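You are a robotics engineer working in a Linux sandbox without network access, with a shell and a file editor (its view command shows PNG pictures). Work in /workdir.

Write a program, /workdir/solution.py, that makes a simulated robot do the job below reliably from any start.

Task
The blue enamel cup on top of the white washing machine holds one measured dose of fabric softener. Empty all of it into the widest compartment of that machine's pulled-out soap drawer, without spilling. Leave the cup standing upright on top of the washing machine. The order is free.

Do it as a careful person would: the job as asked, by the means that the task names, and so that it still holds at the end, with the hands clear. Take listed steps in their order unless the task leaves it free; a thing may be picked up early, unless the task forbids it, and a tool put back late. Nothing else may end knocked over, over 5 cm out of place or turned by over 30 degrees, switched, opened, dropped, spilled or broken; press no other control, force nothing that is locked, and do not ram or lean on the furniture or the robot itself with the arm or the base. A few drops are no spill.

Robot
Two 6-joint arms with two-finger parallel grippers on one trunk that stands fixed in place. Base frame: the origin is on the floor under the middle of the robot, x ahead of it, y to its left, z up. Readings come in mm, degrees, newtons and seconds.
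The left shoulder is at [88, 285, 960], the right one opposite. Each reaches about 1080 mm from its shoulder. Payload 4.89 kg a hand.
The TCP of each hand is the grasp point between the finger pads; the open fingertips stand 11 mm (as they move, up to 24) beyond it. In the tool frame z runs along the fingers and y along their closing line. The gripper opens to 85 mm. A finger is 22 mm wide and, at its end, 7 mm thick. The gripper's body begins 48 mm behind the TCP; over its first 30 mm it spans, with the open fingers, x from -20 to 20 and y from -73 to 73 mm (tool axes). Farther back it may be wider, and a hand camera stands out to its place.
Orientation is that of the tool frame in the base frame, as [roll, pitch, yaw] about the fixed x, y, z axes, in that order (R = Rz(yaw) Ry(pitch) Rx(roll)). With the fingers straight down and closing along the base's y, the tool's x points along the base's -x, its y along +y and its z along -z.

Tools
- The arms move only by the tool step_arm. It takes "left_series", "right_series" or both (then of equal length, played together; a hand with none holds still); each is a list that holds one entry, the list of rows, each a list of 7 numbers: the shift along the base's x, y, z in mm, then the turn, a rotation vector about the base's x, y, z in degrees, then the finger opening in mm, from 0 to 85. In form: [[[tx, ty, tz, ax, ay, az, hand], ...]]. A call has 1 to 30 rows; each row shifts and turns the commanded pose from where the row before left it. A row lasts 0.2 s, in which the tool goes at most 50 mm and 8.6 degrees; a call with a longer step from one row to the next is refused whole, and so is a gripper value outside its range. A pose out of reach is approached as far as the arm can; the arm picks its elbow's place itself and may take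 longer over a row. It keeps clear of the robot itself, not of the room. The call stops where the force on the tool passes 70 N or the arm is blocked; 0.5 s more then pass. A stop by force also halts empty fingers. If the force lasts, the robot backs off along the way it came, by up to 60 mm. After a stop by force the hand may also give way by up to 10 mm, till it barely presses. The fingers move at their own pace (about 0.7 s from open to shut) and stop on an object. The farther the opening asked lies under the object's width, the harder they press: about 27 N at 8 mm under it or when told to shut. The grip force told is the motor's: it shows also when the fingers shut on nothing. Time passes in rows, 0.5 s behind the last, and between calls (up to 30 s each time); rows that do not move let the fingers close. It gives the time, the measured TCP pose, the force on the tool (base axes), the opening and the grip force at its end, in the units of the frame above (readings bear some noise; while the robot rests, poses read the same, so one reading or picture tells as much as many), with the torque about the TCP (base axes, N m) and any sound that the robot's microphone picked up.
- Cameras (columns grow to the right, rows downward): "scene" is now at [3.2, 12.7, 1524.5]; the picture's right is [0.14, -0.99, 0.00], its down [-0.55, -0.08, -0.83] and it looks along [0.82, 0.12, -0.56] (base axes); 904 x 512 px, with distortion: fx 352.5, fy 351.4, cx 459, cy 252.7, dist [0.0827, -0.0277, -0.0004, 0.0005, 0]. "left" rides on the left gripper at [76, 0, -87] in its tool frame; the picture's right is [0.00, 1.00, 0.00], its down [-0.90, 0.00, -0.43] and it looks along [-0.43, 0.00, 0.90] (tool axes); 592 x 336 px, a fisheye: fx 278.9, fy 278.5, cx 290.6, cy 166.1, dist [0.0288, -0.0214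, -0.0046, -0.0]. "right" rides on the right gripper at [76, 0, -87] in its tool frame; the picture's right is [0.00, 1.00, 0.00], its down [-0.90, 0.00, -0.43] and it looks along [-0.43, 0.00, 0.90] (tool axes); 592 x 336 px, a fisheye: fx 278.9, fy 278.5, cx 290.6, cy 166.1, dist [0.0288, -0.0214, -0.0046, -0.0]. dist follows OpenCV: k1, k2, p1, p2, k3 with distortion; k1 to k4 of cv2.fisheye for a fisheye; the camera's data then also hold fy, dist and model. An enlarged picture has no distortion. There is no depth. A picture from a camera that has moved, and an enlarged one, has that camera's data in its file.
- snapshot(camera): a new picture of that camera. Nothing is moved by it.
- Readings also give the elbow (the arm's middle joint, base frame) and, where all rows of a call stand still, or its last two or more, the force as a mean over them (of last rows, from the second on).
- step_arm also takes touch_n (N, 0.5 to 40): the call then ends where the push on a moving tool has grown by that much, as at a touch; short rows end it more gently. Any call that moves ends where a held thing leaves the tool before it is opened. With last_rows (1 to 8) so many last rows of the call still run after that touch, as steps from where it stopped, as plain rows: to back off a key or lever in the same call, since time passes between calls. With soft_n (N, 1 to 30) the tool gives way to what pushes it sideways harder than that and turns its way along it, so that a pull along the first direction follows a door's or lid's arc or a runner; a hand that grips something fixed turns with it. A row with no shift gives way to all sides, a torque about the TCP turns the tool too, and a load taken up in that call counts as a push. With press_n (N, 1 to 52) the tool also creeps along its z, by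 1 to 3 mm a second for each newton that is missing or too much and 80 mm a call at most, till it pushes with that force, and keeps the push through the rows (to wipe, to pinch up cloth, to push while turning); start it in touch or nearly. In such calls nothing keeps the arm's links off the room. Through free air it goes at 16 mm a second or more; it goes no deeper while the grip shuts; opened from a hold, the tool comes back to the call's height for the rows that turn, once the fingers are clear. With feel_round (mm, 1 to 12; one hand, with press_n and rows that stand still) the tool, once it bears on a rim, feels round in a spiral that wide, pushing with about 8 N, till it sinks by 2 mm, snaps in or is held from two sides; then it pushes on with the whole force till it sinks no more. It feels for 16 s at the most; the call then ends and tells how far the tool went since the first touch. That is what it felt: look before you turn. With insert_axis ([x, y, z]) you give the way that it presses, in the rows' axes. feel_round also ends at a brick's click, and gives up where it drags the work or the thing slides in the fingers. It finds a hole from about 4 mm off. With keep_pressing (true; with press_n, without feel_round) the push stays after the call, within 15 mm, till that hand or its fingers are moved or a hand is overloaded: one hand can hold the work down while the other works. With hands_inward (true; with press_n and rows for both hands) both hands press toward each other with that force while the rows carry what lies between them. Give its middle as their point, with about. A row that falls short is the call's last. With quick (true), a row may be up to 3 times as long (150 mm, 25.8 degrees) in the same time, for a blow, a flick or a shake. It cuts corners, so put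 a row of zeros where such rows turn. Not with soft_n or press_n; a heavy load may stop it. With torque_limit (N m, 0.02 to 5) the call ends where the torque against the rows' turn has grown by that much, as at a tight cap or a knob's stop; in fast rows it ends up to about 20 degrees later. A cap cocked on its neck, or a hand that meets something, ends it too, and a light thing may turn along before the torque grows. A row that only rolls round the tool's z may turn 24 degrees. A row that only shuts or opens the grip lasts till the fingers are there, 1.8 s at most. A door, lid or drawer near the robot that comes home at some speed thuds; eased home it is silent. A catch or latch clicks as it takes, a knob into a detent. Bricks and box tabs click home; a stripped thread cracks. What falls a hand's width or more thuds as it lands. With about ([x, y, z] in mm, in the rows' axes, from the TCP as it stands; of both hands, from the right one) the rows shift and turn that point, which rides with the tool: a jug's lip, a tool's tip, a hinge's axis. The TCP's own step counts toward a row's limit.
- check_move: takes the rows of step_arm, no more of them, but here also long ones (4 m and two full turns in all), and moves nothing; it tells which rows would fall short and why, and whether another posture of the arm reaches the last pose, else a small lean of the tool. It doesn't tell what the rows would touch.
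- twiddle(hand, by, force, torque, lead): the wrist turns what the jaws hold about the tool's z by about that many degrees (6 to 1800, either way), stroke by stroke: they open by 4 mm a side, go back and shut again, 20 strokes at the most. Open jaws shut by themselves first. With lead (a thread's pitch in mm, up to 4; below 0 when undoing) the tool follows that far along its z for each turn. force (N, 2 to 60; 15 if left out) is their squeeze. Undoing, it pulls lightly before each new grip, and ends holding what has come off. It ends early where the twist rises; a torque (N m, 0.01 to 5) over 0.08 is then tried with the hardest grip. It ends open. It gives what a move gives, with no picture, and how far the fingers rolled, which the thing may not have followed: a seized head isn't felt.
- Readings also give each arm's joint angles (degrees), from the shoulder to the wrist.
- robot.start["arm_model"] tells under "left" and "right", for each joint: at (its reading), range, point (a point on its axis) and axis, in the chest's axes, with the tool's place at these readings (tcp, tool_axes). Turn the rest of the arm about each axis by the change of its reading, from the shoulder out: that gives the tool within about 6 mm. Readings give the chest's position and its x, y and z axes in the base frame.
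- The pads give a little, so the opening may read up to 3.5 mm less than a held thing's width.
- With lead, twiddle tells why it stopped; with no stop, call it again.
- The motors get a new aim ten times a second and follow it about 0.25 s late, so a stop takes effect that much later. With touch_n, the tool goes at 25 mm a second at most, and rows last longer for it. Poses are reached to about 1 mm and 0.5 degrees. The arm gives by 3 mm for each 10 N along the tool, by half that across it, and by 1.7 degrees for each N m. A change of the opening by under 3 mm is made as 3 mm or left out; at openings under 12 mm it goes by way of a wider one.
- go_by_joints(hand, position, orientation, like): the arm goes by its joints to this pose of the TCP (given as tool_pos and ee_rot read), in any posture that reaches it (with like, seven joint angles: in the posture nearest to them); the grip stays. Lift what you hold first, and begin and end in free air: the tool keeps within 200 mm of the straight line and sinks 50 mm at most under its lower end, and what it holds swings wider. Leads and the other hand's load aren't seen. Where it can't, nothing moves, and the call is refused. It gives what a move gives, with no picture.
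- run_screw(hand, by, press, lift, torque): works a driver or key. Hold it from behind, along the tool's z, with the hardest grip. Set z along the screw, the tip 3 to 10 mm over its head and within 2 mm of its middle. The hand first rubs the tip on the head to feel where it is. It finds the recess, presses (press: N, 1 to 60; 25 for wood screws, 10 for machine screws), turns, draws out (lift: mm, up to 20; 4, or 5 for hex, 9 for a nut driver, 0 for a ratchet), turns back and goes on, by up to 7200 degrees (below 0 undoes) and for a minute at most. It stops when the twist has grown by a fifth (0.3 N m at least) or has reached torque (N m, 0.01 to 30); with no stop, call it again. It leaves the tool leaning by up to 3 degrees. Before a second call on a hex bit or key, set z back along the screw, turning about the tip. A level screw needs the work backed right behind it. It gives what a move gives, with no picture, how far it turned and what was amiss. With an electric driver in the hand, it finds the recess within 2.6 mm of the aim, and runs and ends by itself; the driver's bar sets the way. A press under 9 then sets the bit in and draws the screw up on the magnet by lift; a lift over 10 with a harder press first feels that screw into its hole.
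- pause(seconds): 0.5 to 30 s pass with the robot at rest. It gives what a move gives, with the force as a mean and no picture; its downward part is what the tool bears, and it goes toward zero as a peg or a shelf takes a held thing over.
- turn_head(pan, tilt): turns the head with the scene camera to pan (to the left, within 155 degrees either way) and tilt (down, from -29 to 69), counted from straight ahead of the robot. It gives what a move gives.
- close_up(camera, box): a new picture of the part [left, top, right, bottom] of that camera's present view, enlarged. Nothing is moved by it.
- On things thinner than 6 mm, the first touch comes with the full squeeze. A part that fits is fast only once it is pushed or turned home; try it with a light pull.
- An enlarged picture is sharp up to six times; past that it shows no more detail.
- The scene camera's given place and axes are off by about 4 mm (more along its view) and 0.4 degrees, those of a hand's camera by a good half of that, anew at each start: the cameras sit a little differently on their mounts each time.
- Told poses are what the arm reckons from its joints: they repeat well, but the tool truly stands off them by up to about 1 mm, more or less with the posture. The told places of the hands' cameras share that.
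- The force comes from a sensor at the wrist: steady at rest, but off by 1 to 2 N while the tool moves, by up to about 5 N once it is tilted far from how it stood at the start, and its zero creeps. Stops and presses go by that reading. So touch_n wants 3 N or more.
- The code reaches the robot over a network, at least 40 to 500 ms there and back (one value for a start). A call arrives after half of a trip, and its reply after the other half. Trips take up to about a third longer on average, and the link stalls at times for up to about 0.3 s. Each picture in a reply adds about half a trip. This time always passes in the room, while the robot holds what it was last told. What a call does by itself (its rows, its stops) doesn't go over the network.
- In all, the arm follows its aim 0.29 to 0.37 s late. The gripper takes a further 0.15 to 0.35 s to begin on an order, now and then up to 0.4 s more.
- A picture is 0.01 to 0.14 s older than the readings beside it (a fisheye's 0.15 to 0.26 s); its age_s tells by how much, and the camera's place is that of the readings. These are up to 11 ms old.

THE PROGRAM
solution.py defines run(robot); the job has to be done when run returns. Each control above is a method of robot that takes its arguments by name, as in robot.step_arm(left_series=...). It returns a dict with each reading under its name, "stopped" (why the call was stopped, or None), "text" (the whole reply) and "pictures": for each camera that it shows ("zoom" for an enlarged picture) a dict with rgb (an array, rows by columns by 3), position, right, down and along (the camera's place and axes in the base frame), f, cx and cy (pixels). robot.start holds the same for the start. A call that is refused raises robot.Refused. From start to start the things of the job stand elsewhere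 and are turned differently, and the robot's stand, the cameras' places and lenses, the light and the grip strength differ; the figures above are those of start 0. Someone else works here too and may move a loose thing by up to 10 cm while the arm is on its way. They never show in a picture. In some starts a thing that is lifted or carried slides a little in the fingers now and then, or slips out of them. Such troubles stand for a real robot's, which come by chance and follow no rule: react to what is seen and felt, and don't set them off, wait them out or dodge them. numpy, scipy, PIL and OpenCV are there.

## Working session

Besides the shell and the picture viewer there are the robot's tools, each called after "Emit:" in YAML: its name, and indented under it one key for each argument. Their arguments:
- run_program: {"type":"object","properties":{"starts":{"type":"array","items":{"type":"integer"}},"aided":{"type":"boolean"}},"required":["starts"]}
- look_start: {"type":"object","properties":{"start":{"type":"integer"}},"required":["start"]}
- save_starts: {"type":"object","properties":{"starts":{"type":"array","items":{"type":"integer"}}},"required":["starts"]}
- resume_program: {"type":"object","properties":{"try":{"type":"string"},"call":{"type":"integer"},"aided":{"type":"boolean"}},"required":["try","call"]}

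Start 0 reads:
t: 0.0
left_tool_pos: [430.3, 359.4, 1167.2]
left_ee_rot: [-180.0, 0.0, -180.0]
left_force: [0.0, 0.0, 0.0]
left_wrist_torque: [0.0, 0.0, 0.0]
left_opening: 85.1
left_grip_force: 0.0
left_joint angles: [-11.6, -19.1, 0.0, 102.1, 83.0, 90.0, -11.6]
left_elbow: [-75.0, 385.0, 1362.1]
right_tool_pos: [385.2, -48.7, 1205.7]
right_ee_rot: [-180.0, 0.0, -180.0]
right_force: [0.0, 0.0, 0.0]
right_wrist_torque: [0.0, 0.0, 0.0]
right_opening: 85.1
right_grip_force: 0.1
right_joint angles: [33.1, -1.6, 0.0, 82.4, 80.8, 90.0, 33.1]
right_elbow: [46.0, -421.2, 1385.1]
chest position: [-0.0, -0.2, 960.0]
chest axes: [[1.0, 0.0, 0.0], [0.0, 1.0, 0.0], [0.0, 0.0, 1.0]]
head pan, tilt: [8.1, 33.9]
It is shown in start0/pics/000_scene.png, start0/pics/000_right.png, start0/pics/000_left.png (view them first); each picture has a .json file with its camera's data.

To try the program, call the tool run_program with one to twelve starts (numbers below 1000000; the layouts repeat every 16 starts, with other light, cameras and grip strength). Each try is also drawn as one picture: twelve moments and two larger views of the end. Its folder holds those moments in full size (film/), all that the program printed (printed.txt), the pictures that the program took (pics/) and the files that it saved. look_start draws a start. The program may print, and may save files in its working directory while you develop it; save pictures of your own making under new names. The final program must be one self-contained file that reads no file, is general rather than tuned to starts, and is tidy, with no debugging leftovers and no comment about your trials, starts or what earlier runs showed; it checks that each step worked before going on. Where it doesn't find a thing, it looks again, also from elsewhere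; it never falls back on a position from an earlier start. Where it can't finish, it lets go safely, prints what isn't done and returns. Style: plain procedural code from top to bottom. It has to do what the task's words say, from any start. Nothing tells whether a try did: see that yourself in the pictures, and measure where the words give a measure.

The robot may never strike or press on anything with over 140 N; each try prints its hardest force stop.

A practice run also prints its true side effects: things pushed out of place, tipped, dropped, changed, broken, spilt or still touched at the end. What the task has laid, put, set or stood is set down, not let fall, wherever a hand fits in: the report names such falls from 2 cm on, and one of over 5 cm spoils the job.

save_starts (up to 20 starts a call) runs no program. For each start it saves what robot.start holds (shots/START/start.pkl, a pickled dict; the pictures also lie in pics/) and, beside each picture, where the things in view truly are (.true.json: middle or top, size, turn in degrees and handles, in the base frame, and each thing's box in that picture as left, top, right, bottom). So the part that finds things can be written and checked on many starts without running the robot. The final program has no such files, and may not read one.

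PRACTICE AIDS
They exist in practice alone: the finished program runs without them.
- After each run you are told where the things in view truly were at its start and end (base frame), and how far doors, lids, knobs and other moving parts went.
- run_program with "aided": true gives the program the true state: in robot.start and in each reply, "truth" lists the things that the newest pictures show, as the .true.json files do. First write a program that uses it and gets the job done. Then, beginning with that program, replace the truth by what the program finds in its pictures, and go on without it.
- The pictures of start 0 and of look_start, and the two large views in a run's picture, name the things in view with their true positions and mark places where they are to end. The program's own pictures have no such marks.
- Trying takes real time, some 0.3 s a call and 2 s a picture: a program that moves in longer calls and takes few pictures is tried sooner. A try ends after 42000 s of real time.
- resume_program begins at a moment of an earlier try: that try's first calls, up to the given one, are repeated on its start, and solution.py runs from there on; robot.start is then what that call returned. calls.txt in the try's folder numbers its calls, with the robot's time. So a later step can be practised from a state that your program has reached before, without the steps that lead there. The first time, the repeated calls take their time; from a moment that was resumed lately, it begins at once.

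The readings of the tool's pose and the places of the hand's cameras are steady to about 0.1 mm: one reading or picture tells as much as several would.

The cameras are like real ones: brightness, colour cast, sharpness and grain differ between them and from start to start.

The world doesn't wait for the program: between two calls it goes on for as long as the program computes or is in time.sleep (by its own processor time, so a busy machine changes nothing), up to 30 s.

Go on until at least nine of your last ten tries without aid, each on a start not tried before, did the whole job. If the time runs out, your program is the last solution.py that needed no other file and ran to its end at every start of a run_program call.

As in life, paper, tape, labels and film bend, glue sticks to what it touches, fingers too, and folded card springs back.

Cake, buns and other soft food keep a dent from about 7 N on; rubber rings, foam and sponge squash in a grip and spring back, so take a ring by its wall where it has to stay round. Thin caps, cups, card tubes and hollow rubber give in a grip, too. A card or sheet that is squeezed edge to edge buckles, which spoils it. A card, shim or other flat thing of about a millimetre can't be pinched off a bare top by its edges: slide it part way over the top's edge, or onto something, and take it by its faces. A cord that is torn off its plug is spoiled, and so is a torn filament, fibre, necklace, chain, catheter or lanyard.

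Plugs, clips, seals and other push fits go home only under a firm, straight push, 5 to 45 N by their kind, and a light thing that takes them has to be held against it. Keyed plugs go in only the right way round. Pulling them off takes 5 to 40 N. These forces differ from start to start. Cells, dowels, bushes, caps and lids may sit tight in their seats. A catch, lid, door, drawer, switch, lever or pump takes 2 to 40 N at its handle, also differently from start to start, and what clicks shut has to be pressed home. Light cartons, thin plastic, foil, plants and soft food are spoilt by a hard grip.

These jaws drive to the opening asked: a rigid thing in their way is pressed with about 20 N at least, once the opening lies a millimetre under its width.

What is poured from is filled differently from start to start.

```bash
cd /workdir; ls -laR . | head -50; cat start0/pics/*.json; nproc; free -g; python3 -V; python3 -c "import cv2, scipy, numpy; print(cv2.__version__, scipy.__version__, numpy.__version__)"; pip list 2>/dev/null
```

```text
.:
total 16
drwxr-xr-x  4 agent agent 4096 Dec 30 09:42 .
drwxr-xr-x 22 root  root  4096 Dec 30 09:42 ..
drwxr-xr-x  2 agent agent 4096 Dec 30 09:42 pics
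drwxr-xr-x  3 agent agent 4096 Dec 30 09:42 start0

./pics:
total 8
drwxr-xr-x 2 agent agent 4096 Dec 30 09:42 .
drwxr-xr-x 4 agent agent 4096 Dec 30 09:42 ..

./start0:
total 12
drwxr-xr-x 3 agent agent 4096 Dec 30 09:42 .
drwxr-xr-x 4 agent agent 4096 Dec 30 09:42 ..
drwxr-xr-x 2 agent agent 4096 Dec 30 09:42 pics

./start0/pics:
total 1244
drwxr-xr-x 2 agent agent   4096 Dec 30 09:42 .
drwxr-xr-x 3 agent agent   4096 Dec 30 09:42 ..
-rw-r--r-- 1 agent agent    268 Jan  1  1970 000_left.json
-rw-r--r-- 1 agent agent 250842 Jan  1  1970 000_left.png
-rw-r--r-- 1 agent agent    268 Jan  1  1970 000_right.json
-rw-r--r-- 1 agent agent 312171 Jan  1  1970 000_right.png
-rw-r--r-- 1 agent agent    271 Jan  1  1970 000_scene.json
-rw-r--r-- 1 agent agent 680715 Jan  1  1970 000_scene.png
{"position": [355.1, 359.4, 1254.4], "right": [-0.0003, 1.0, 0.0003], "down": [0.9029, 0.0002, 0.4299], "along": [0.4299, 0.0004, -0.9029], "f": 278.9, "cx": 290.6, "cy": 166.1, "fy": 278.5, "dist": [0.0288, -0.0214, -0.0046, -0.0], "model": "fisheye", "age_s": 0.186}{"position": [309.0, -48.7, 1293.0], "right": [0.0002, 1.0, -0.0002], "down": [0.903, -0.0001, 0.4297], "along": [0.4297, -0.0003, -0.903], "f": 278.9, "cx": 290.6, "cy": 166.1, "fy": 278.5, "dist": [0.0288, -0.0214, -0.0046, -0.0], "model": "fisheye", "age_s": 0.192}{"position": [3.2, 12.7, 1524.5], "right": [0.1407, -0.9901, 0.0], "down": [-0.5528, -0.0786, -0.8296], "along": [0.8214, 0.1167, -0.5583], "f": 352.5, "cx": 459.0, "cy": 252.7, "fy": 351.4, "dist": [0.0827, -0.0277, -0.0004, 0.0005, 0], "model": "radial", "age_s": 0.03}2
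               total        used        free      shared  buff/cache   available
Mem:               3           0           3           0           0           3
Swap:              0           0           0
Python 3.13.15
4.12.0 1.16.1 2.3.5
```

View /workdir/start0/pics/000_scene.png

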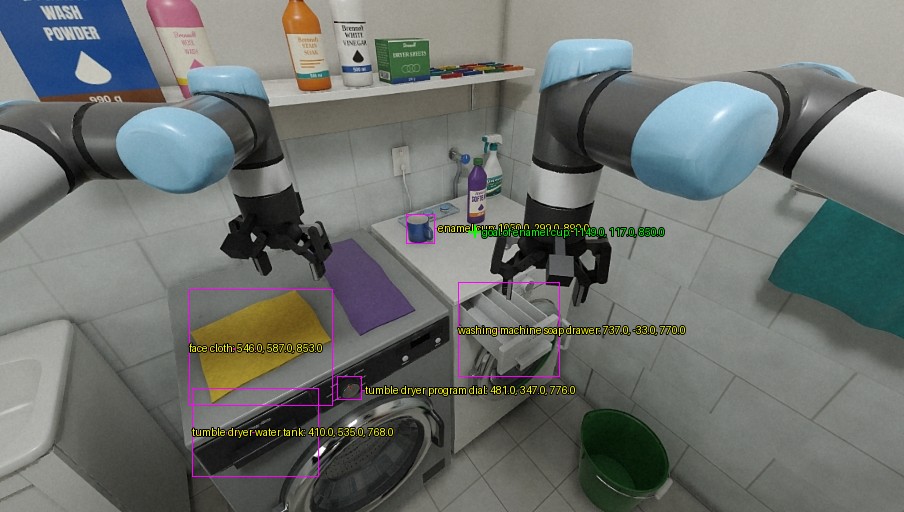

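View /workdir/start0/pics/000_right.png

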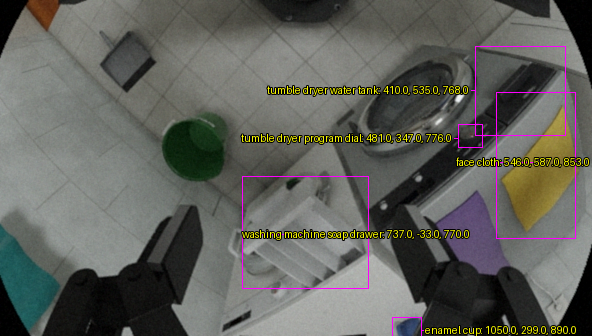

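View /workdir/start0/pics/000_left.png

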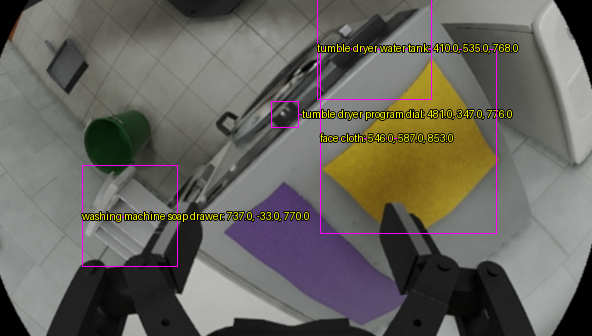

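Emit:
save_starts:
  starts: [0,1,2,3,4,5,6,7,8,9,10,11,12,13,14,15]

```text
shots/0: start.pkl, pics/000_scene.true.json, pics/000_right.true.json, pics/000_left.true.json
shots/1: start.pkl, pics/000_scene.true.json, pics/000_right.true.json, pics/000_left.true.json
shots/2: start.pkl, pics/000_scene.true.json, pics/000_right.true.json, pics/000_left.true.json
shots/3: start.pkl, pics/000_scene.true.json, pics/000_right.true.json, pics/000_left.true.json
shots/4: start.pkl, pics/000_scene.true.json, pics/000_right.true.json, pics/000_left.true.json
shots/5: start.pkl, pics/000_scene.true.json, pics/000_right.true.json, pics/000_left.true.json
shots/6: start.pkl, pics/000_scene.true.json, pics/000_right.true.json, pics/000_left.true.json
shots/7: start.pkl, pics/000_scene.true.json, pics/000_right.true.json, pics/000_left.true.json
shots/8: start.pkl, pics/000_scene.true.json, pics/000_right.true.json, pics/000_left.true.json
shots/9: start.pkl, pics/000_scene.true.json, pics/000_right.true.json, pics/000_left.true.json
shots/10: start.pkl, pics/000_scene.true.json, pics/000_right.true.json, pics/000_left.true.json
shots/11: start.pkl, pics/000_scene.true.json, pics/000_right.true.json, pics/000_left.true.json
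shots/12: start.pkl, pics/000_scene.true.json, pics/000_right.true.json, pics/000_left.true.json
shots/13: start.pkl, pics/000_scene.true.json, pics/000_right.true.json, pics/000_left.true.json
shots/14: start.pkl, pics/000_scene.true.json, pics/000_right.true.json, pics/000_left.true.json
shots/15: start.pkl, pics/000_scene.true.json, pics/000_right.true.json, pics/000_left.true.json
```

```bash
cd /workdir; ls -R shots/0; cat shots/0/pics/*.true.json; echo; python3 -c "
import pickle
s=pickle.load(open('shots/0/start.pkl','rb'))
for k,v in s.items():
    if k=='pictures':
        for c,p in v.items(): print(c,{a:(b.shape if a=='rgb' else b) for a,b in p.items()})
    else: print(k,':',v)
"
python3 -c "
from PIL import Image
for g in range(4):
    im=Image.new('RGB',(1808,1024))
    for i in range(4):
        im.paste(Image.open(f'shots/{g*4+i}/pics/000_scene.png'),((i%2)*904,(i//2)*512))
    im.save(f'pics/m{g}.png')
"
```

```text
shots/0:
pics
start.pkl

shots/0/pics:
000_left.json
000_left.png
000_left.true.json
000_right.json
000_right.png
000_right.true.json
000_scene.json
000_scene.png
000_scene.true.json
{"time_s": 0.0, "things": [{"name": "enamel cup", "centre": [1050.0, 299.0, 890.0], "size": [119.0, 80.0, 80.0], "yaw": -125.0, "tilt": 0, "foot_top_z": [850.0, 930.0], "handles": [[1020.0, 256.0, 896.0]]}, {"name": "washing machine soap drawer", "centre": [737.0, -33.0, 770.0], "handles": [[659.0, -105.0, 751.0]], "moves": "slides", "axis": [-0.71, -0.71, 0.0], "now": 200.0, "shut_open": [0.0, 200.0], "box": [82, 165, 177, 266]}, {"name": "washing machine top", "top": [1149.0, 117.0, 850.0], "size": [580.0, 530.0], "yaw": -45.0}, {"name": "tumble dryer program dial", "centre": [481.0, 347.0, 776.0], "handles": [[480.0, 345.0, 776.0]], "moves": "turns", "axis":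 [0.71, 0.71, 0.0], "pivot": [489.0, 354.0, 776.0], "now": 0.0, "shut_open": [0.0, 315.0], "box": [271, 101, 298, 127]}, {"name": "face cloth", "centre": [546.0, 587.0, 853.0], "corners": [[720.0, 598.0, 853.0], [532.0, 762.0, 853.0], [364.0, 573.0, 853.0], [553.0, 409.0, 853.0]], "top_z": 856.0, "own_corners": [[364.0, 573.0, 853.0], [553.0, 409.0, 853.0], [720.0, 598.0, 853.0], [532.0, 762.0, 853.0]], "lies_open": 1.0, "box": [320, 49, 496, 233]}, {"name": "tumble dryer water tank", "centre": [410.0, 535.0, 768.0], "handles": [[341.0, 468.0, 751.0]], "moves": "slides", "axis": [-0.71, -0.71, 0.0], "now": 0.0, "shut_open": [0.0, 200.0], "box": [317, -2, 431, 99]}]}{"time_s": 0.0, "things": [{"name": "enamel cup", "centre": [1050.0, 299.0, 890.0], "size": [119.0, 80.0, 80.0], "yaw": -125.0, "tilt": 0, "foot_top_z": [850.0, 930.0], "handles": [[1020.0, 256.0, 896.0]], "box": [392, 317, 421, 352]}, {"name": "washing machine soap drawer", "centre": [737.0, -33.0, 770.0], "handles": [[659.0, -105.0, 751.0]], "moves": "slides", "axis": [-0.71, -0.71, 0.0], "now": 200.0, "shut_open": [0.0, 200.0], "box": [242, 176, 368, 288]}, {"name": "washing machine top", "top": [1149.0, 117.0, 850.0], "size": [580.0, 530.0], "yaw": -45.0}, {"name": "tumble dryer program dial", "centre": [481.0, 347.0, 776.0], "handles": [[480.0, 345.0, 776.0]], "moves": "turns", "axis": [0.71, 0.71, 0.0], "pivot": [489.0, 354.0, 776.0], "now": 0.0, "shut_open": [0.0, 315.0], "box": [458, 124, 482, 147]}, {"name": "face cloth", "centre": [546.0, 587.0, 853.0], "corners": [[720.0, 598.0, 853.0], [532.0, 762.0, 853.0], [364.0, 573.0, 853.0], [553.0, 409.0, 853.0]], "top_z": 856.0, "own_corners": [[364.0, 573.0, 853.0], [553.0, 409.0, 853.0], [720.0, 598.0, 853.0], [532.0, 762.0, 853.0]], "lies_open": 1.0, "box":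 [496, 92, 575, 238]}, {"name": "tumble dryer water tank", "centre": [410.0, 535.0, 768.0], "handles": [[341.0, 468.0, 751.0]], "moves": "slides", "axis": [-0.71, -0.71, 0.0], "now": 0.0, "shut_open": [0.0, 200.0], "box": [475, 46, 565, 135]}]}{"time_s": 0.0, "things": [{"name": "enamel cup", "centre": [1050.0, 299.0, 890.0], "size": [119.0, 80.0, 80.0], "yaw": -125.0, "tilt": 0, "foot_top_z": [850.0, 930.0], "handles": [[1020.0, 256.0, 896.0]], "box": [406, 214, 434, 243]}, {"name": "washing machine soap drawer", "centre": [737.0, -33.0, 770.0], "handles": [[659.0, -105.0, 751.0]], "moves": "slides", "axis": [-0.71, -0.71, 0.0], "now": 200.0, "shut_open": [0.0, 200.0], "box": [458, 282, 559, 376]}, {"name": "washing machine top", "top": [1149.0, 117.0, 850.0], "size": [580.0, 530.0], "yaw": -45.0}, {"name": "tumble dryer program dial", "centre": [481.0, 347.0, 776.0], "handles": [[480.0, 345.0, 776.0]], "moves": "turns", "axis": [0.71, 0.71, 0.0], "pivot": [489.0, 354.0, 776.0], "now": 0.0, "shut_open": [0.0, 315.0], "box": [337, 376, 361, 399]}, {"name": "face cloth", "centre": [546.0, 587.0, 853.0], "corners": [[720.0, 598.0, 853.0], [532.0, 762.0, 853.0], [364.0, 573.0, 853.0], [553.0, 409.0, 853.0]], "top_z": 856.0, "own_corners": [[364.0, 573.0, 853.0], [553.0, 409.0, 853.0], [720.0, 598.0, 853.0], [532.0, 762.0, 853.0]], "lies_open": 1.0, "box": [189, 289, 332, 405]}, {"name": "tumble dryer water tank", "centre": [410.0, 535.0, 768.0], "handles": [[341.0, 468.0, 751.0]], "moves": "slides", "axis": [-0.71, -0.71, 0.0], "now": 0.0, "shut_open": [0.0, 200.0], "box": [192, 388, 318, 476]}]}
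stopped : None
text : t: 0.0
left_tool_pos: [430.3, 359.4, 1167.2]
left_ee_rot: [-180.0, 0.0, -180.0]
left_force: [0.0, 0.0, 0.0]
left_wrist_torque: [0.0, 0.0, 0.0]
left_opening: 85.1
left_grip_force: 0.0
left_joint angles: [-11.6, -19.1, 0.0, 102.1, 83.0, 90.0, -11.6]
left_elbow: [-75.0, 385.0, 1362.1]
right_tool_pos: [385.2, -48.7, 1205.7]
right_ee_rot: [-180.0, 0.0, -180.0]
right_force: [0.0, 0.0, 0.0]
right_wrist_torque: [0.0, 0.0, 0.0]
right_opening: 85.1
right_grip_force: 0.1
right_joint angles: [33.1, -1.6, 0.0, 82.4, 80.8, 90.0, 33.1]
right_elbow: [46.0, -421.2, 1385.1]
chest position: [-0.0, -0.2, 960.0]
chest axes: [[1.0, 0.0, 0.0], [0.0, 1.0, 0.0], [0.0, 0.0, 1.0]]
head pan, tilt: [8.1, 33.9]
t : 0.0
left_tool_pos : [430.3, 359.4, 1167.2]
left_ee_rot : [-180.0, 0.0, -180.0]
left_force : [0.0, 0.0, 0.0]
left_wrist_torque : [0.0, 0.0, 0.0]
left_opening : 85.1
left_grip_force : 0.0
left_joint angles : [-11.6, -19.1, 0.0, 102.1, 83.0, 90.0, -11.6]
left_elbow : [-75.0, 385.0, 1362.1]
right_tool_pos : [385.2, -48.7, 1205.7]
right_ee_rot : [-180.0, 0.0, -180.0]
right_force : [0.0, 0.0, 0.0]
right_wrist_torque : [0.0, 0.0, 0.0]
right_opening : 85.1
right_grip_force : 0.1
right_joint angles : [33.1, -1.6, 0.0, 82.4, 80.8, 90.0, 33.1]
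right_elbow : [46.0, -421.2, 1385.1]
chest position : [-0.0, -0.2, 960.0]
chest axes : [[1.0, 0.0, 0.0], [0.0, 1.0, 0.0], [0.0, 0.0, 1.0]]
head pan, tilt : [8.1, 33.9]
scene {'position': array([   3.2,   12.7, 1524.5]), 'right': array([ 0.1407, -0.9901,  0.    ]), 'down': array([-0.5528, -0.0786, -0.8296]), 'along': array([ 0.8214,  0.1167, -0.5583]), 'f': 352.5, 'cx': 459.0, 'cy': 252.7, 'fy': 351.4, 'dist': array([ 0.0827, -0.0277, -0.0004,  0.0005,  0.    ]), 'model': 'radial', 'age_s': 0.03, 'rgb': (512, 904, 3)}
right {'position': array([ 309. ,  -48.7, 1293. ]), 'right': array([ 2.e-04,  1.e+00, -2.e-04]), 'down': array([ 9.030e-01, -1.000e-04,  4.297e-01]), 'along': array([ 4.297e-01, -3.000e-04, -9.030e-01]), 'f': 278.9, 'cx': 290.6, 'cy': 166.1, 'fy': 278.5, 'dist': array([ 0.0288, -0.0214, -0.0046, -0.    ]), 'model': 'fisheye', 'age_s': 0.192, 'rgb': (336, 592, 3)}
left {'position': array([ 355.1,  359.4, 1254.4]), 'right': array([-3.e-04,  1.e+00,  3.e-04]), 'down': array([9.029e-01, 2.000e-04, 4.299e-01]), 'along': array([ 4.299e-01,  4.000e-04, -9.029e-01]), 'f': 278.9, 'cx': 290.6, 'cy': 166.1, 'fy': 278.5, 'dist': array([ 0.0288, -0.0214, -0.0046, -0.    ]), 'model': 'fisheye', 'age_s': 0.186, 'rgb': (336, 592, 3)}
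arm_model : {'left': {'at': [-11.62, -19.07, 0.0, 102.1, 83.05, 90.03, -11.61], 'range': [[-170.0, 170.0], [-95.0, 112.0], [0.0, 0.0], [2.0, 164.0], [-66.0, 273.0], [-170.0, 170.0], [-175.0, 175.0]], 'point': [[60.0, 420.0, 0.0], [87.8, 284.8, 0.0], [87.8, 284.8, 0.0], [-74.6, 385.2, 401.7], [306.5, 463.5, 449.2], [332.1, 339.1, 449.2], [430.1, 359.3, 349.3]], 'axis': [[0.0, 0.0, -1.0], [-0.2014, 0.9795, 0.0], [0.0, 0.0, 0.0], [-0.2014, 0.9795, 0.0], [0.2014, -0.9795, 0.0], [0.9795, 0.2014, 0.0003], [-0.0002, -0.0005, 1.0]], 'slides': [False, False, False, False, False, False, False], 'tcp': [430.1, 359.4, 207.2], 'tool_axes': [[-1.0, -0.0001, -0.0002], [-0.0001, 1.0, 0.0005], [0.0002, 0.0005, -1.0]]}, 'right': {'at': [33.05, -1.61, 0.0, 82.37, 80.76, 90.0, 33.07], 'range': [[-170.0, 170.0], [-95.0, 112.0], [0.0, 0.0], [2.0, 164.0], [-66.0, 273.0], [-170.0, 170.0], [-175.0, 175.0]], 'point': [[60.0, -420.0, 0.0], [-15.3, -304.3, 0.0], [-15.3, -304.3, 0.0], [46.2, -420.7, 424.8], [370.5, -209.6, 487.8], [301.2, -103.2, 487.8], [385.0, -48.6, 387.8]], 'axis': [[0.0, 0.0, 1.0], [-0.5454, 0.8382, 0.0], [0.0, 0.0, 0.0], [-0.5454, 0.8382, 0.0], [0.5454, -0.8382, 0.0], [-0.8382, -0.5454, 0.0], [0.0, 0.0001, -1.0]], 'slides': [False, False, False, False, False, False, False], 'tcp': [385.0, -48.6, 245.7], 'tool_axes': [[-1.0, 0.0003, 0.0], [0.0003, 1.0, 0.0001], [0.0, 0.0001, -1.0]]}}
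```

View /workdir/pics/m0.png

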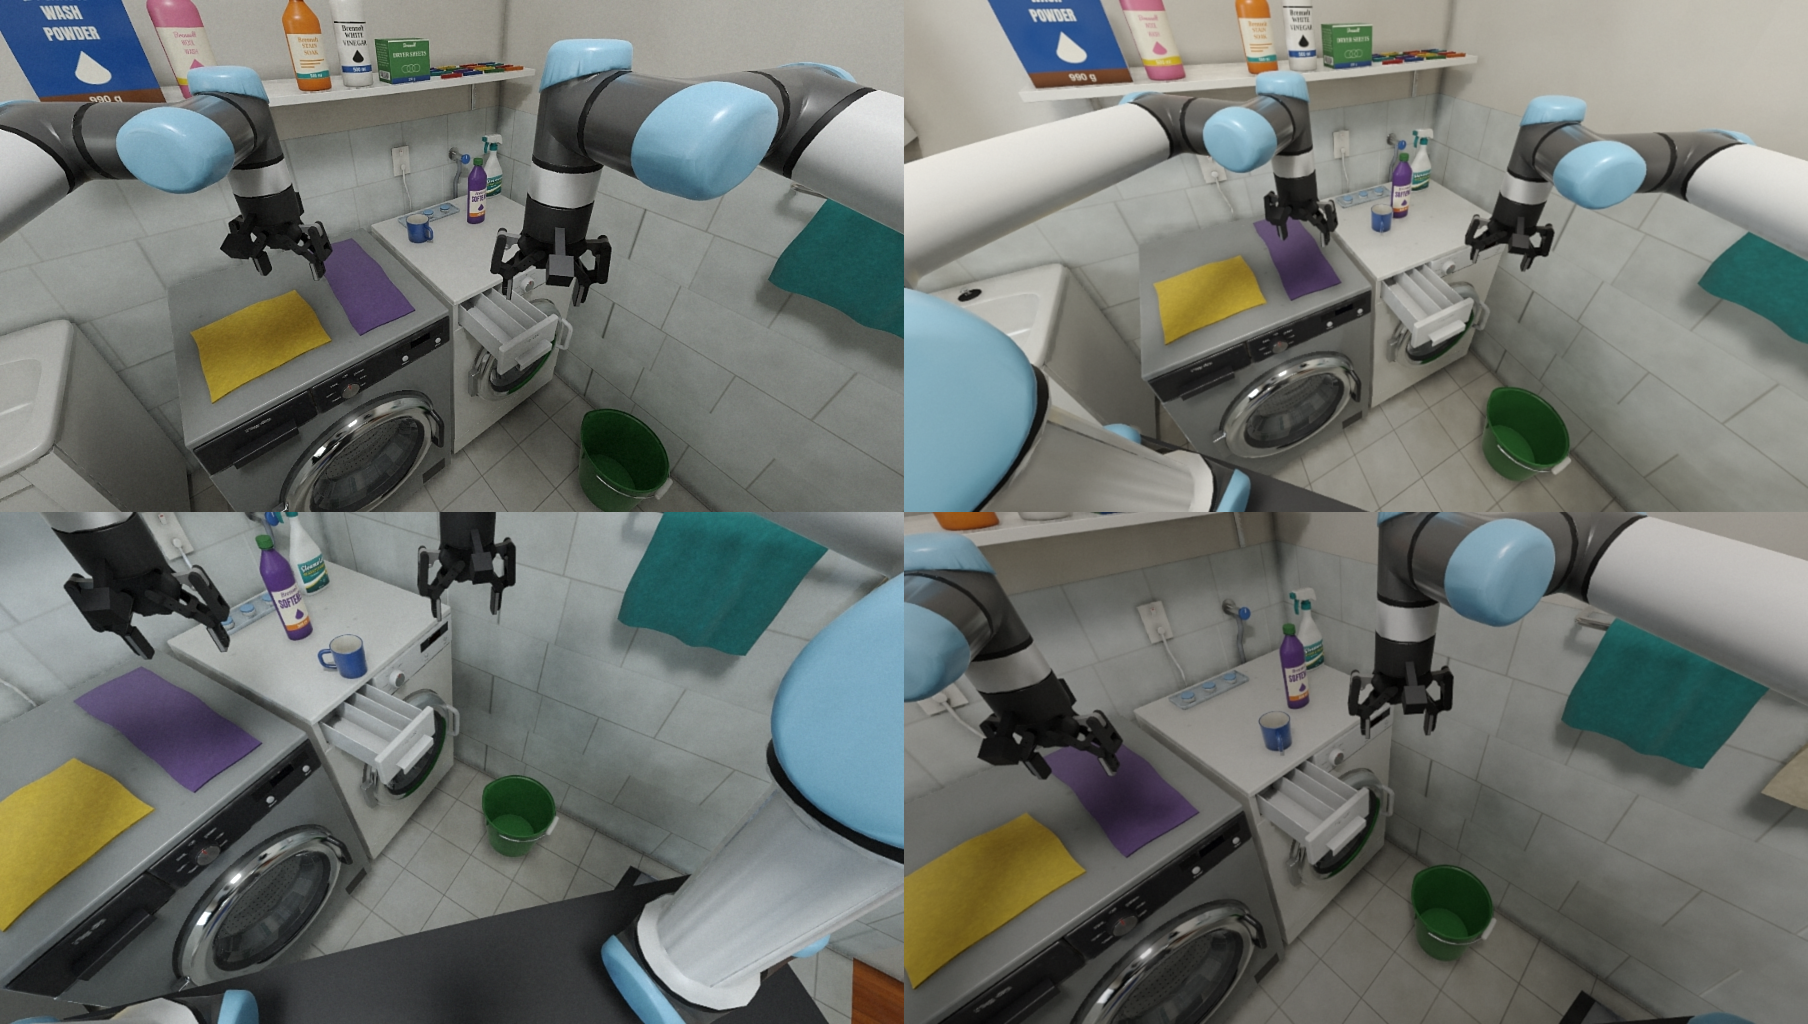

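View /workdir/pics/m1.png

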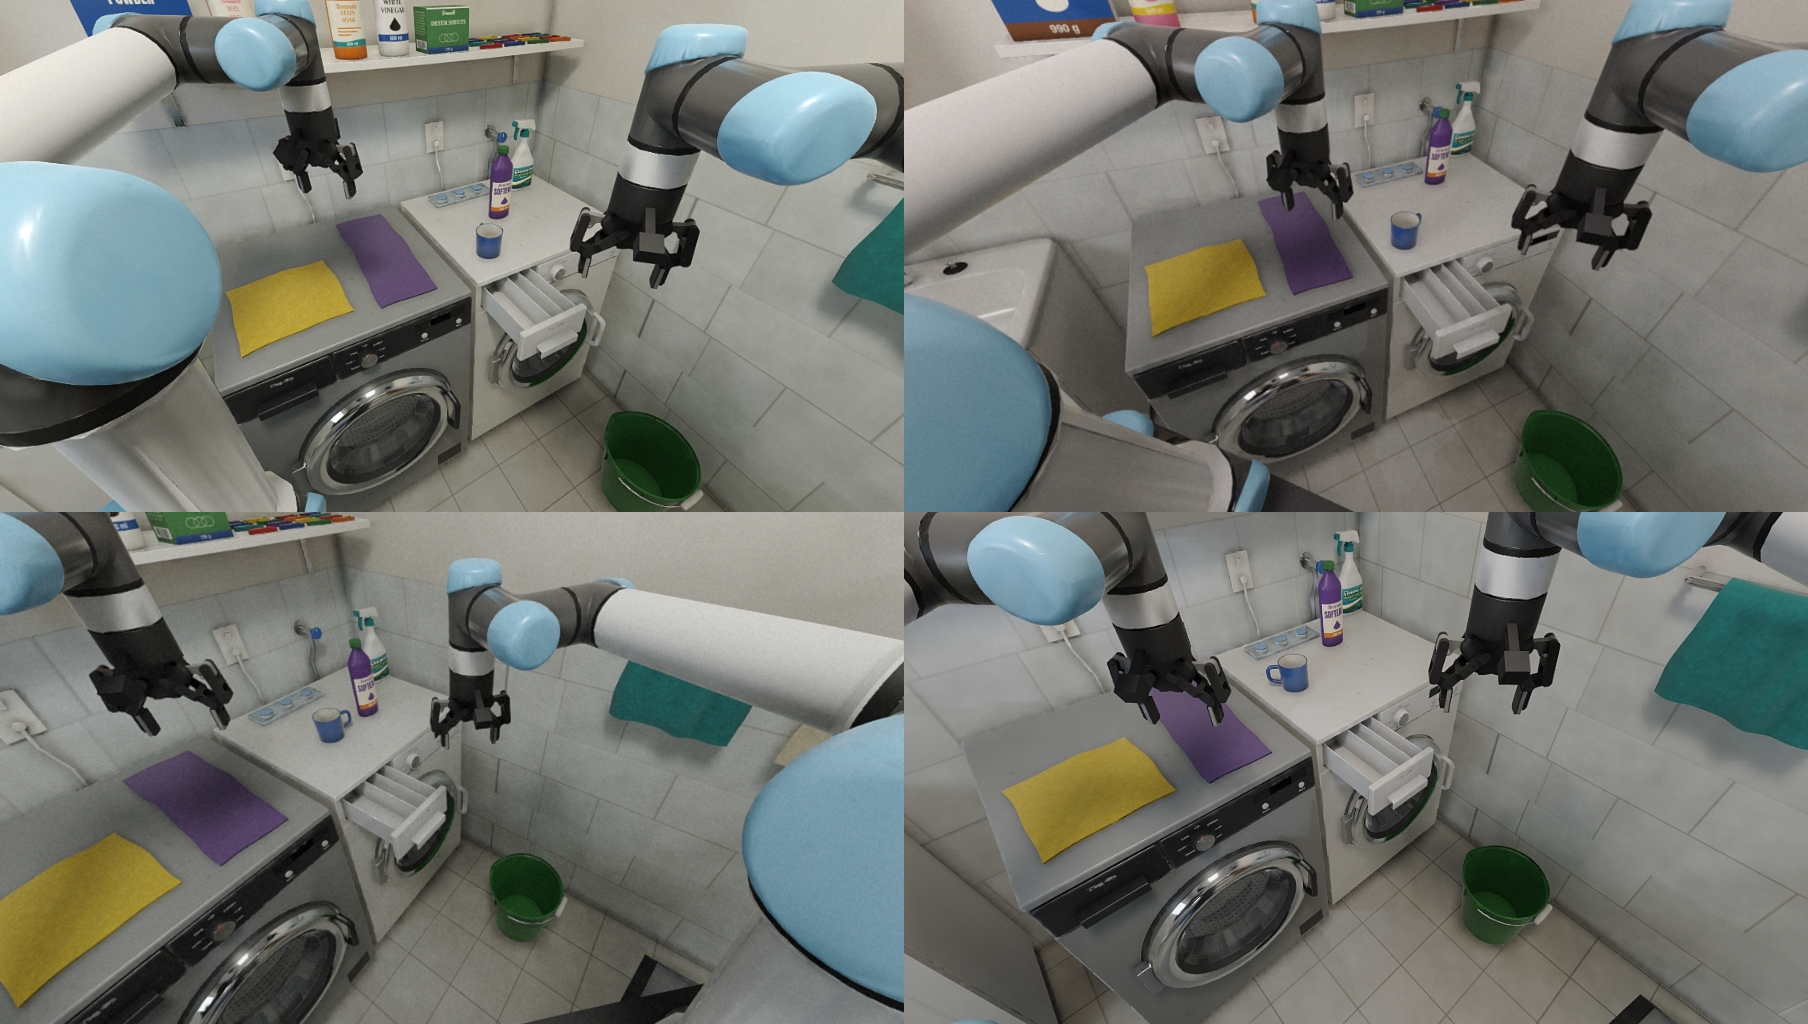

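View /workdir/pics/m2.png

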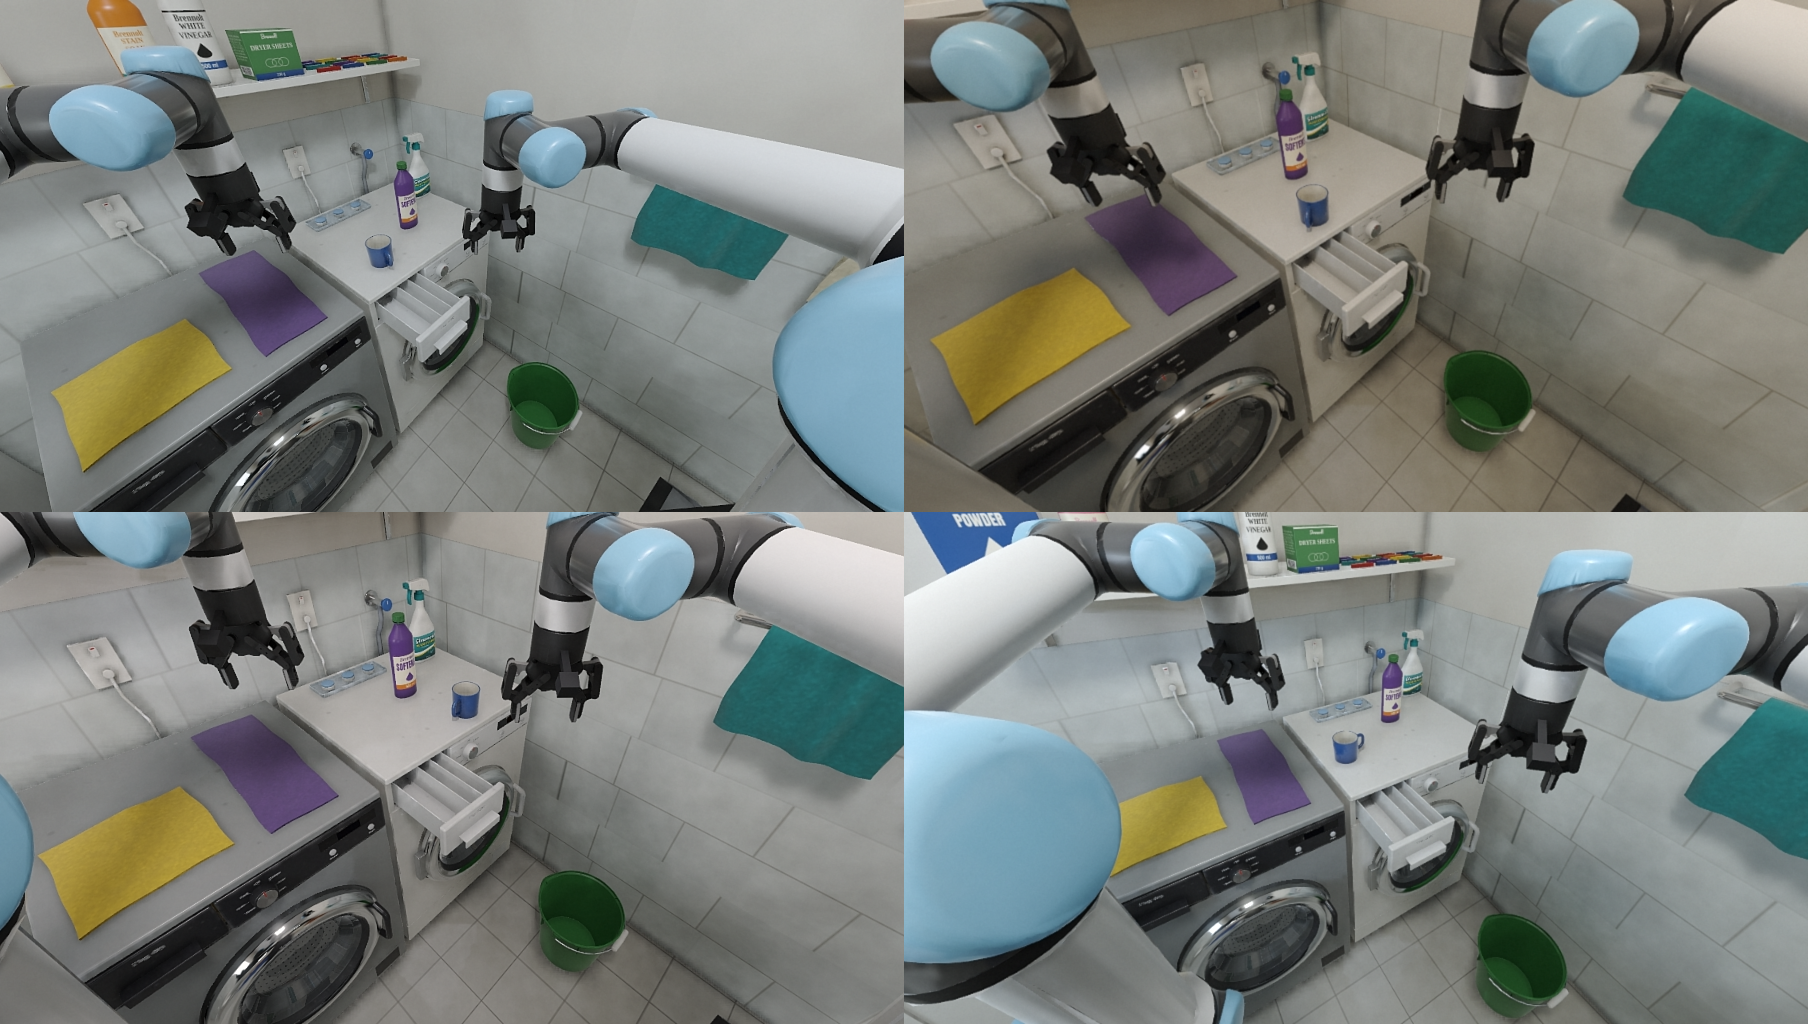

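View /workdir/pics/m3.png

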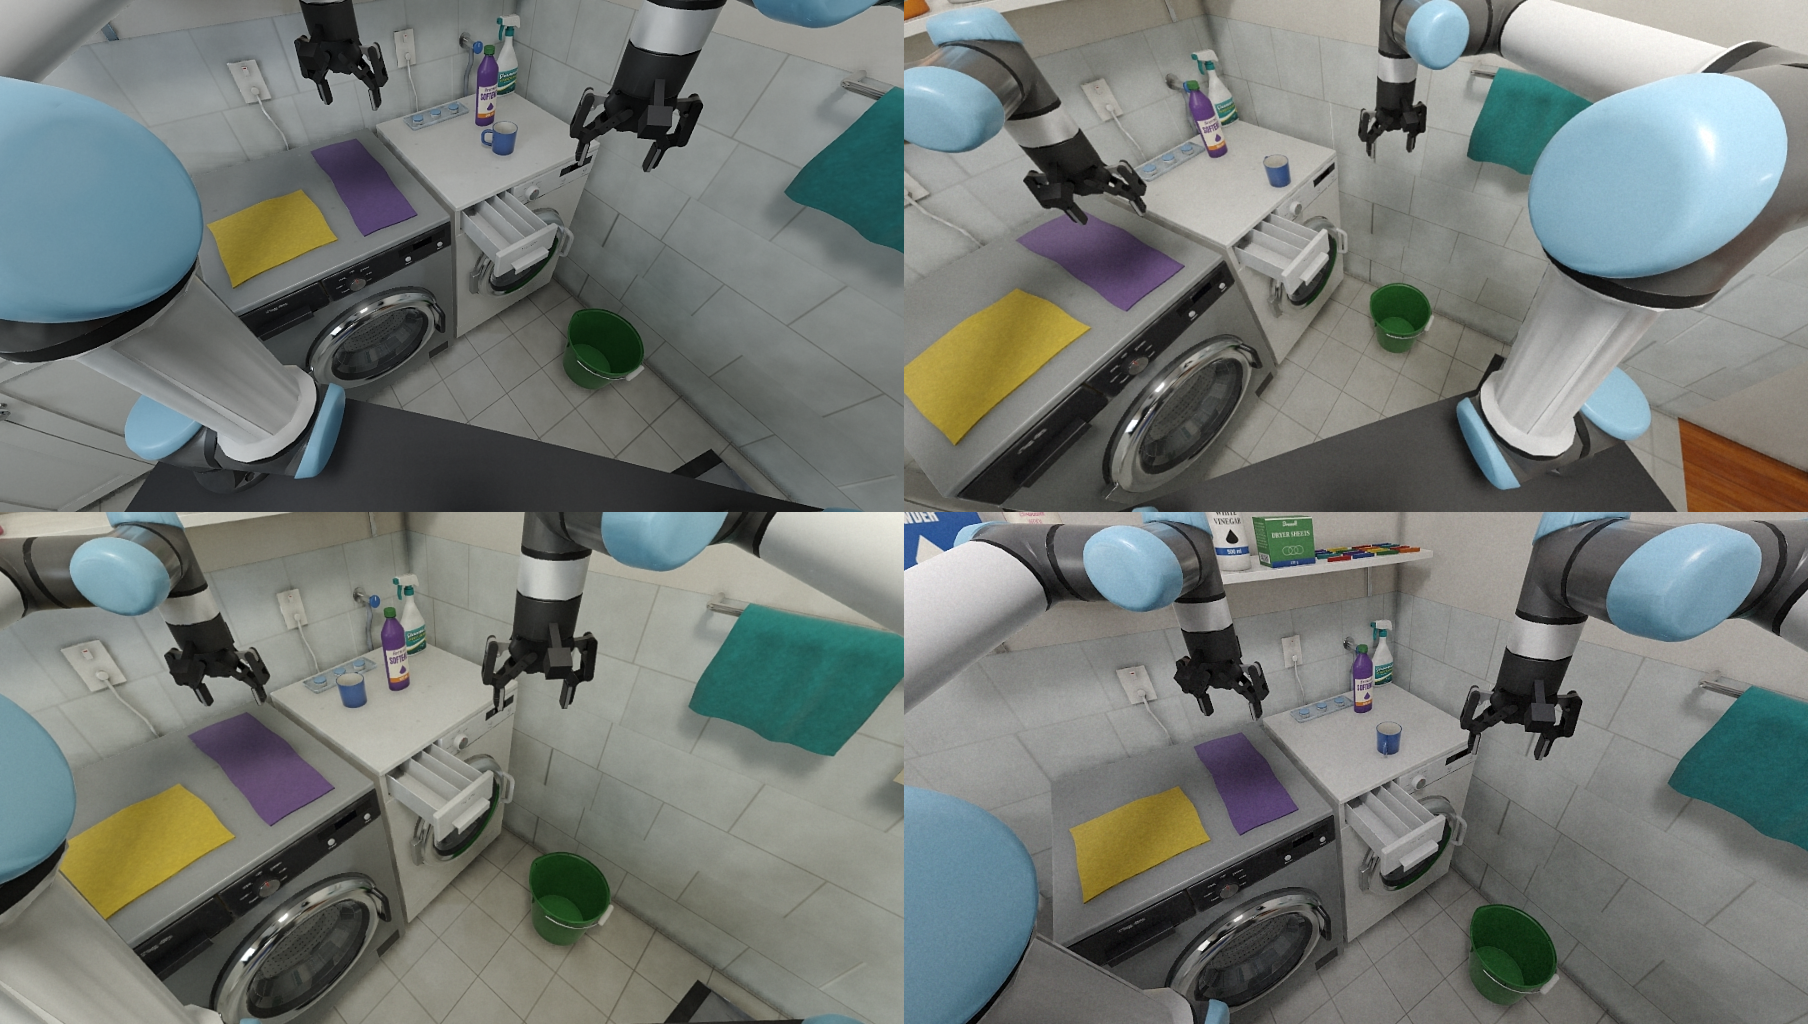

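```bash
cd /workdir; python3 -c "
import pickle,json,glob
for i in range(16):
    s=pickle.load(open(f'shots/{i}/start.pkl','rb'))
    T={}
    for f in glob.glob(f'shots/{i}/pics/*.true.json'):
        for t in json.load(open(f))['things']: T[t['name']]=t
    c=T.get('enamel cup');d=T.get('washing machine soap drawer');w=T.get('washing machine top')
    print(i,'cup',c['centre'],c['size'],c['yaw'],c['handles'],'| drawer',d['centre'],d['handles'],d['axis'],d['now'],'| top',w and (w['top'],w['size'],w['yaw']))
    print('    L',s['left_tool_pos'],'R',s['right_tool_pos'],s['chest position'],s['head pan, tilt'], [k for k in T if k not in ('enamel cup','washing machine soap drawer','washing machine top')])
"
```

```text
0 cup [1050.0, 299.0, 890.0] [119.0, 80.0, 80.0] -125.0 [[1020.0, 256.0, 896.0]] | drawer [737.0, -33.0, 770.0] [[659.0, -105.0, 751.0]] [-0.71, -0.71, 0.0] 200.0 | top ([1149.0, 117.0, 850.0], [580.0, 530.0], -45.0)
    L [430.3, 359.4, 1167.2] R [385.2, -48.7, 1205.7] [-0.0, -0.2, 960.0] [8.1, 33.9] ['tumble dryer program dial', 'face cloth', 'tumble dryer water tank']
1 cup [968.0, 217.0, 890.0] [119.0, 80.0, 80.0] -166.0 [[917.0, 205.0, 896.0]] | drawer [701.0, 2.0, 770.0] [[624.0, -69.0, 751.0]] [-0.71, -0.71, 0.0] 200.0 | top ([1114.0, 152.0, 850.0], [580.0, 530.0], -45.0)
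    L [483.3, 283.5, 1133.7] R [548.9, -113.3, 1108.4] [0.0, 0.1, 960.0] [15.8, 38.5] ['tumble dryer program dial', 'tumble dryer power button', 'tumble dryer start button', 'face cloth', 'wool scarf']
2 cup [837.0, 115.0, 890.0] [119.0, 80.0, 80.0] 90.0 [[838.0, 167.0, 896.0]] | drawer [666.0, 37.0, 770.0] [[588.0, -34.0, 751.0]] [-0.71, -0.71, 0.0] 200.0 | top ([1078.0, 187.0, 850.0], [580.0, 530.0], -45.0)
    L [497.5, 258.5, 1178.9] R [542.5, -140.9, 1161.8] [0.2, 0.2, 960.1] [-11.8, 52.9] ['tumble dryer power button', 'tumble dryer start button', 'tumble dryer program dial']
3 cup [841.0, 141.0, 890.0] [119.0, 80.0, 80.0] -168.0 [[790.0, 130.0, 896.0]] | drawer [666.0, 37.0, 770.0] [[588.0, -34.0, 751.0]] [-0.71, -0.71, 0.0] 200.0 | top ([1078.0, 187.0, 850.0], [580.0, 530.0], -45.0)
    L [471.5, 371.8, 1122.2] R [462.6, -105.0, 1175.2] [0.0, 0.1, 960.1] [-5.1, 41.7] ['tumble dryer program dial', 'tumble dryer power button', 'face cloth', 'wool scarf', 'tumble dryer start button', 'tumble dryer water tank']
4 cup [941.0, 179.0, 890.0] [119.0, 80.0, 80.0] 31.0 [[986.0, 206.0, 896.0]] | drawer [772.0, 2.0, 770.0] [[694.0, -69.0, 751.0]] [-0.71, -0.71, 0.0] 200.0 | top ([1184.0, 152.0, 850.0], [580.0, 530.0], -45.0)
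    L [571.8, 428.6, 1197.6] R [464.5, -96.4, 1182.1] [0.1, 0.1, 959.9] [14.8, 35.6] ['face cloth', 'tumble dryer program dial', 'wool wash bottle', 'wool scarf']
5 cup [821.0, 215.0, 890.0] [119.0, 80.0, 80.0] -22.0 [[869.0, 195.0, 896.0]] | drawer [666.0, 37.0, 770.0] [[588.0, -34.0, 751.0]] [-0.71, -0.71, 0.0] 200.0 | top ([1078.0, 187.0, 850.0], [580.0, 530.0], -45.0)
    L [465.7, 312.2, 1160.3] R [467.2, -82.3, 1172.3] [-0.0, 0.2, 960.1] [21.0, 40.7] ['tumble dryer program dial', 'tumble dryer power button', 'tumble dryer start button']
6 cup [995.0, 174.0, 890.0] [119.0, 80.0, 80.0] -56.0 [[1025.0, 131.0, 896.0]] | drawer [701.0, 2.0, 770.0] [[624.0, -69.0, 751.0]] [-0.71, -0.71, 0.0] 200.0 | top ([1114.0, 152.0, 850.0], [580.0, 530.0], -45.0)
    L [535.3, 291.3, 1204.9] R [540.2, -149.1, 1110.4] [0.1, 0.1, 959.9] [-11.1, 39.9] ['tumble dryer power button', 'tumble dryer program dial']
7 cup [1013.0, 280.0, 890.0] [119.0, 80.0, 80.0] 101.0 [[1003.0, 331.0, 896.0]] | drawer [772.0, 2.0, 770.0] [[694.0, -69.0, 751.0]] [-0.71, -0.71, 0.0] 200.0 | top ([1184.0, 152.0, 850.0], [580.0, 530.0], -45.0)
    L [474.7, 299.5, 1142.9] R [458.1, -121.8, 1193.3] [0.0, -0.0, 960.1] [3.4, 43.4] ['tumble dryer program dial', 'tumble dryer power button', 'face cloth']
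8 cup [834.0, 174.0, 890.0] [119.0, 80.0, 80.0] -146.0 [[790.0, 145.0, 896.0]] | drawer [666.0, 37.0, 770.0] [[588.0, -34.0, 751.0]] [-0.71, -0.71, 0.0] 200.0 | top ([1078.0, 187.0, 850.0], [580.0, 530.0], -45.0)
    L [503.2, 316.9, 1175.7] R [544.8, -131.2, 1111.0] [0.1, 0.1, 960.2] [-4.9, 37.7] ['tumble dryer power button', 'tumble dryer program dial', 'tumble dryer start button', 'wool scarf']
9 cup [848.0, 112.0, 890.0] [119.0, 80.0, 80.0] 171.0 [[796.0, 120.0, 896.0]] | drawer [701.0, 2.0, 770.0] [[624.0, -69.0, 751.0]] [-0.71, -0.71, 0.0] 200.0 | top ([1114.0, 152.0, 850.0], [580.0, 530.0], -45.0)
    L [566.8, 373.2, 1123.9] R [530.2, -182.1, 1151.0] [0.1, -0.0, 960.0] [-1.2, 42.2] ['wool scarf', 'tumble dryer program dial', 'face cloth', 'tumble dryer power button', 'tumble dryer start button', 'tumble dryer water tank']
10 cup [988.0, -24.0, 890.0] [119.0, 80.0, 80.0] 149.0 [[943.0, 3.0, 896.0]] | drawer [701.0, 2.0, 770.0] [[624.0, -69.0, 751.0]] [-0.71, -0.71, 0.0] 200.0 | top ([1114.0, 152.0, 850.0], [580.0, 530.0], -45.0)
    L [585.6, 311.5, 1185.5] R [540.6, -148.1, 1152.3] [0.1, -0.1, 960.2] [-0.5, 41.1] ['wool scarf', 'tumble dryer power button', 'tumble dryer program dial', 'tumble dryer start button']
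11 cup [903.0, 296.0, 890.0] [119.0, 80.0, 80.0] -37.0 [[945.0, 264.0, 896.0]] | drawer [701.0, 73.0, 770.0] [[624.0, 1.0, 751.0]] [-0.71, -0.71, 0.0] 200.0 | top ([1114.0, 223.0, 850.0], [580.0, 530.0], -45.0)
    L [540.4, 385.9, 1215.0] R [463.9, -98.9, 1174.9] [0.1, -0.1, 960.0] [14.1, 37.2] []
12 cup [1025.0, 91.0, 890.0] [119.0, 80.0, 80.0] 97.0 [[1018.0, 143.0, 896.0]] | drawer [701.0, 2.0, 770.0] [[624.0, -69.0, 751.0]] [-0.71, -0.71, 0.0] 200.0 | top ([1114.0, 152.0, 850.0], [580.0, 530.0], -45.0)
    L [562.3, 334.0, 1208.0] R [457.5, -124.4, 1212.0] [-0.2, -0.1, 960.0] [11.4, 49.4] ['wool scarf']
13 cup [992.0, -8.0, 890.0] [119.0, 80.0, 80.0] 26.0 [[1039.0, 15.0, 896.0]] | drawer [701.0, 2.0, 770.0] [[624.0, -69.0, 751.0]] [-0.71, -0.71, 0.0] 200.0 | top ([1114.0, 152.0, 850.0], [580.0, 530.0], -45.0)
    L [563.1, 286.6, 1111.4] R [611.9, -274.6, 1133.0] [0.1, -0.1, 960.1] [-16.7, 47.8] ['tumble dryer power button', 'tumble dryer program dial', 'tumble dryer start button', 'wool scarf', 'face cloth', 'hand towel']
14 cup [1050.0, 276.0, 890.0] [119.0, 80.0, 80.0] -6.0 [[1102.0, 271.0, 896.0]] | drawer [701.0, 2.0, 770.0] [[624.0, -69.0, 751.0]] [-0.71, -0.71, 0.0] 200.0 | top ([1114.0, 152.0, 850.0], [580.0, 530.0], -45.0)
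    L [623.2, 381.9, 1125.3] R [456.3, -129.7, 1213.3] [0.0, -0.0, 960.0] [-2.3, 42.4] ['wool scarf', 'face cloth', 'tumble dryer power button', 'tumble dryer program dial', 'tumble dryer start button', 'stain soak bottle']
15 cup [922.0, 100.0, 890.0] [119.0, 80.0, 80.0] 177.0 [[870.0, 102.0, 896.0]] | drawer [666.0, 37.0, 770.0] [[588.0, -34.0, 751.0]] [-0.71, -0.71, 0.0] 200.0 | top ([1078.0, 187.0, 850.0], [580.0, 530.0], -45.0)
    L [510.4, 351.1, 1205.8] R [458.7, -121.0, 1213.5] [0.0, 0.1, 960.1] [9.9, 38.4] ['tumble dryer program dial', 'tumble dryer power button', 'wool scarf']
```

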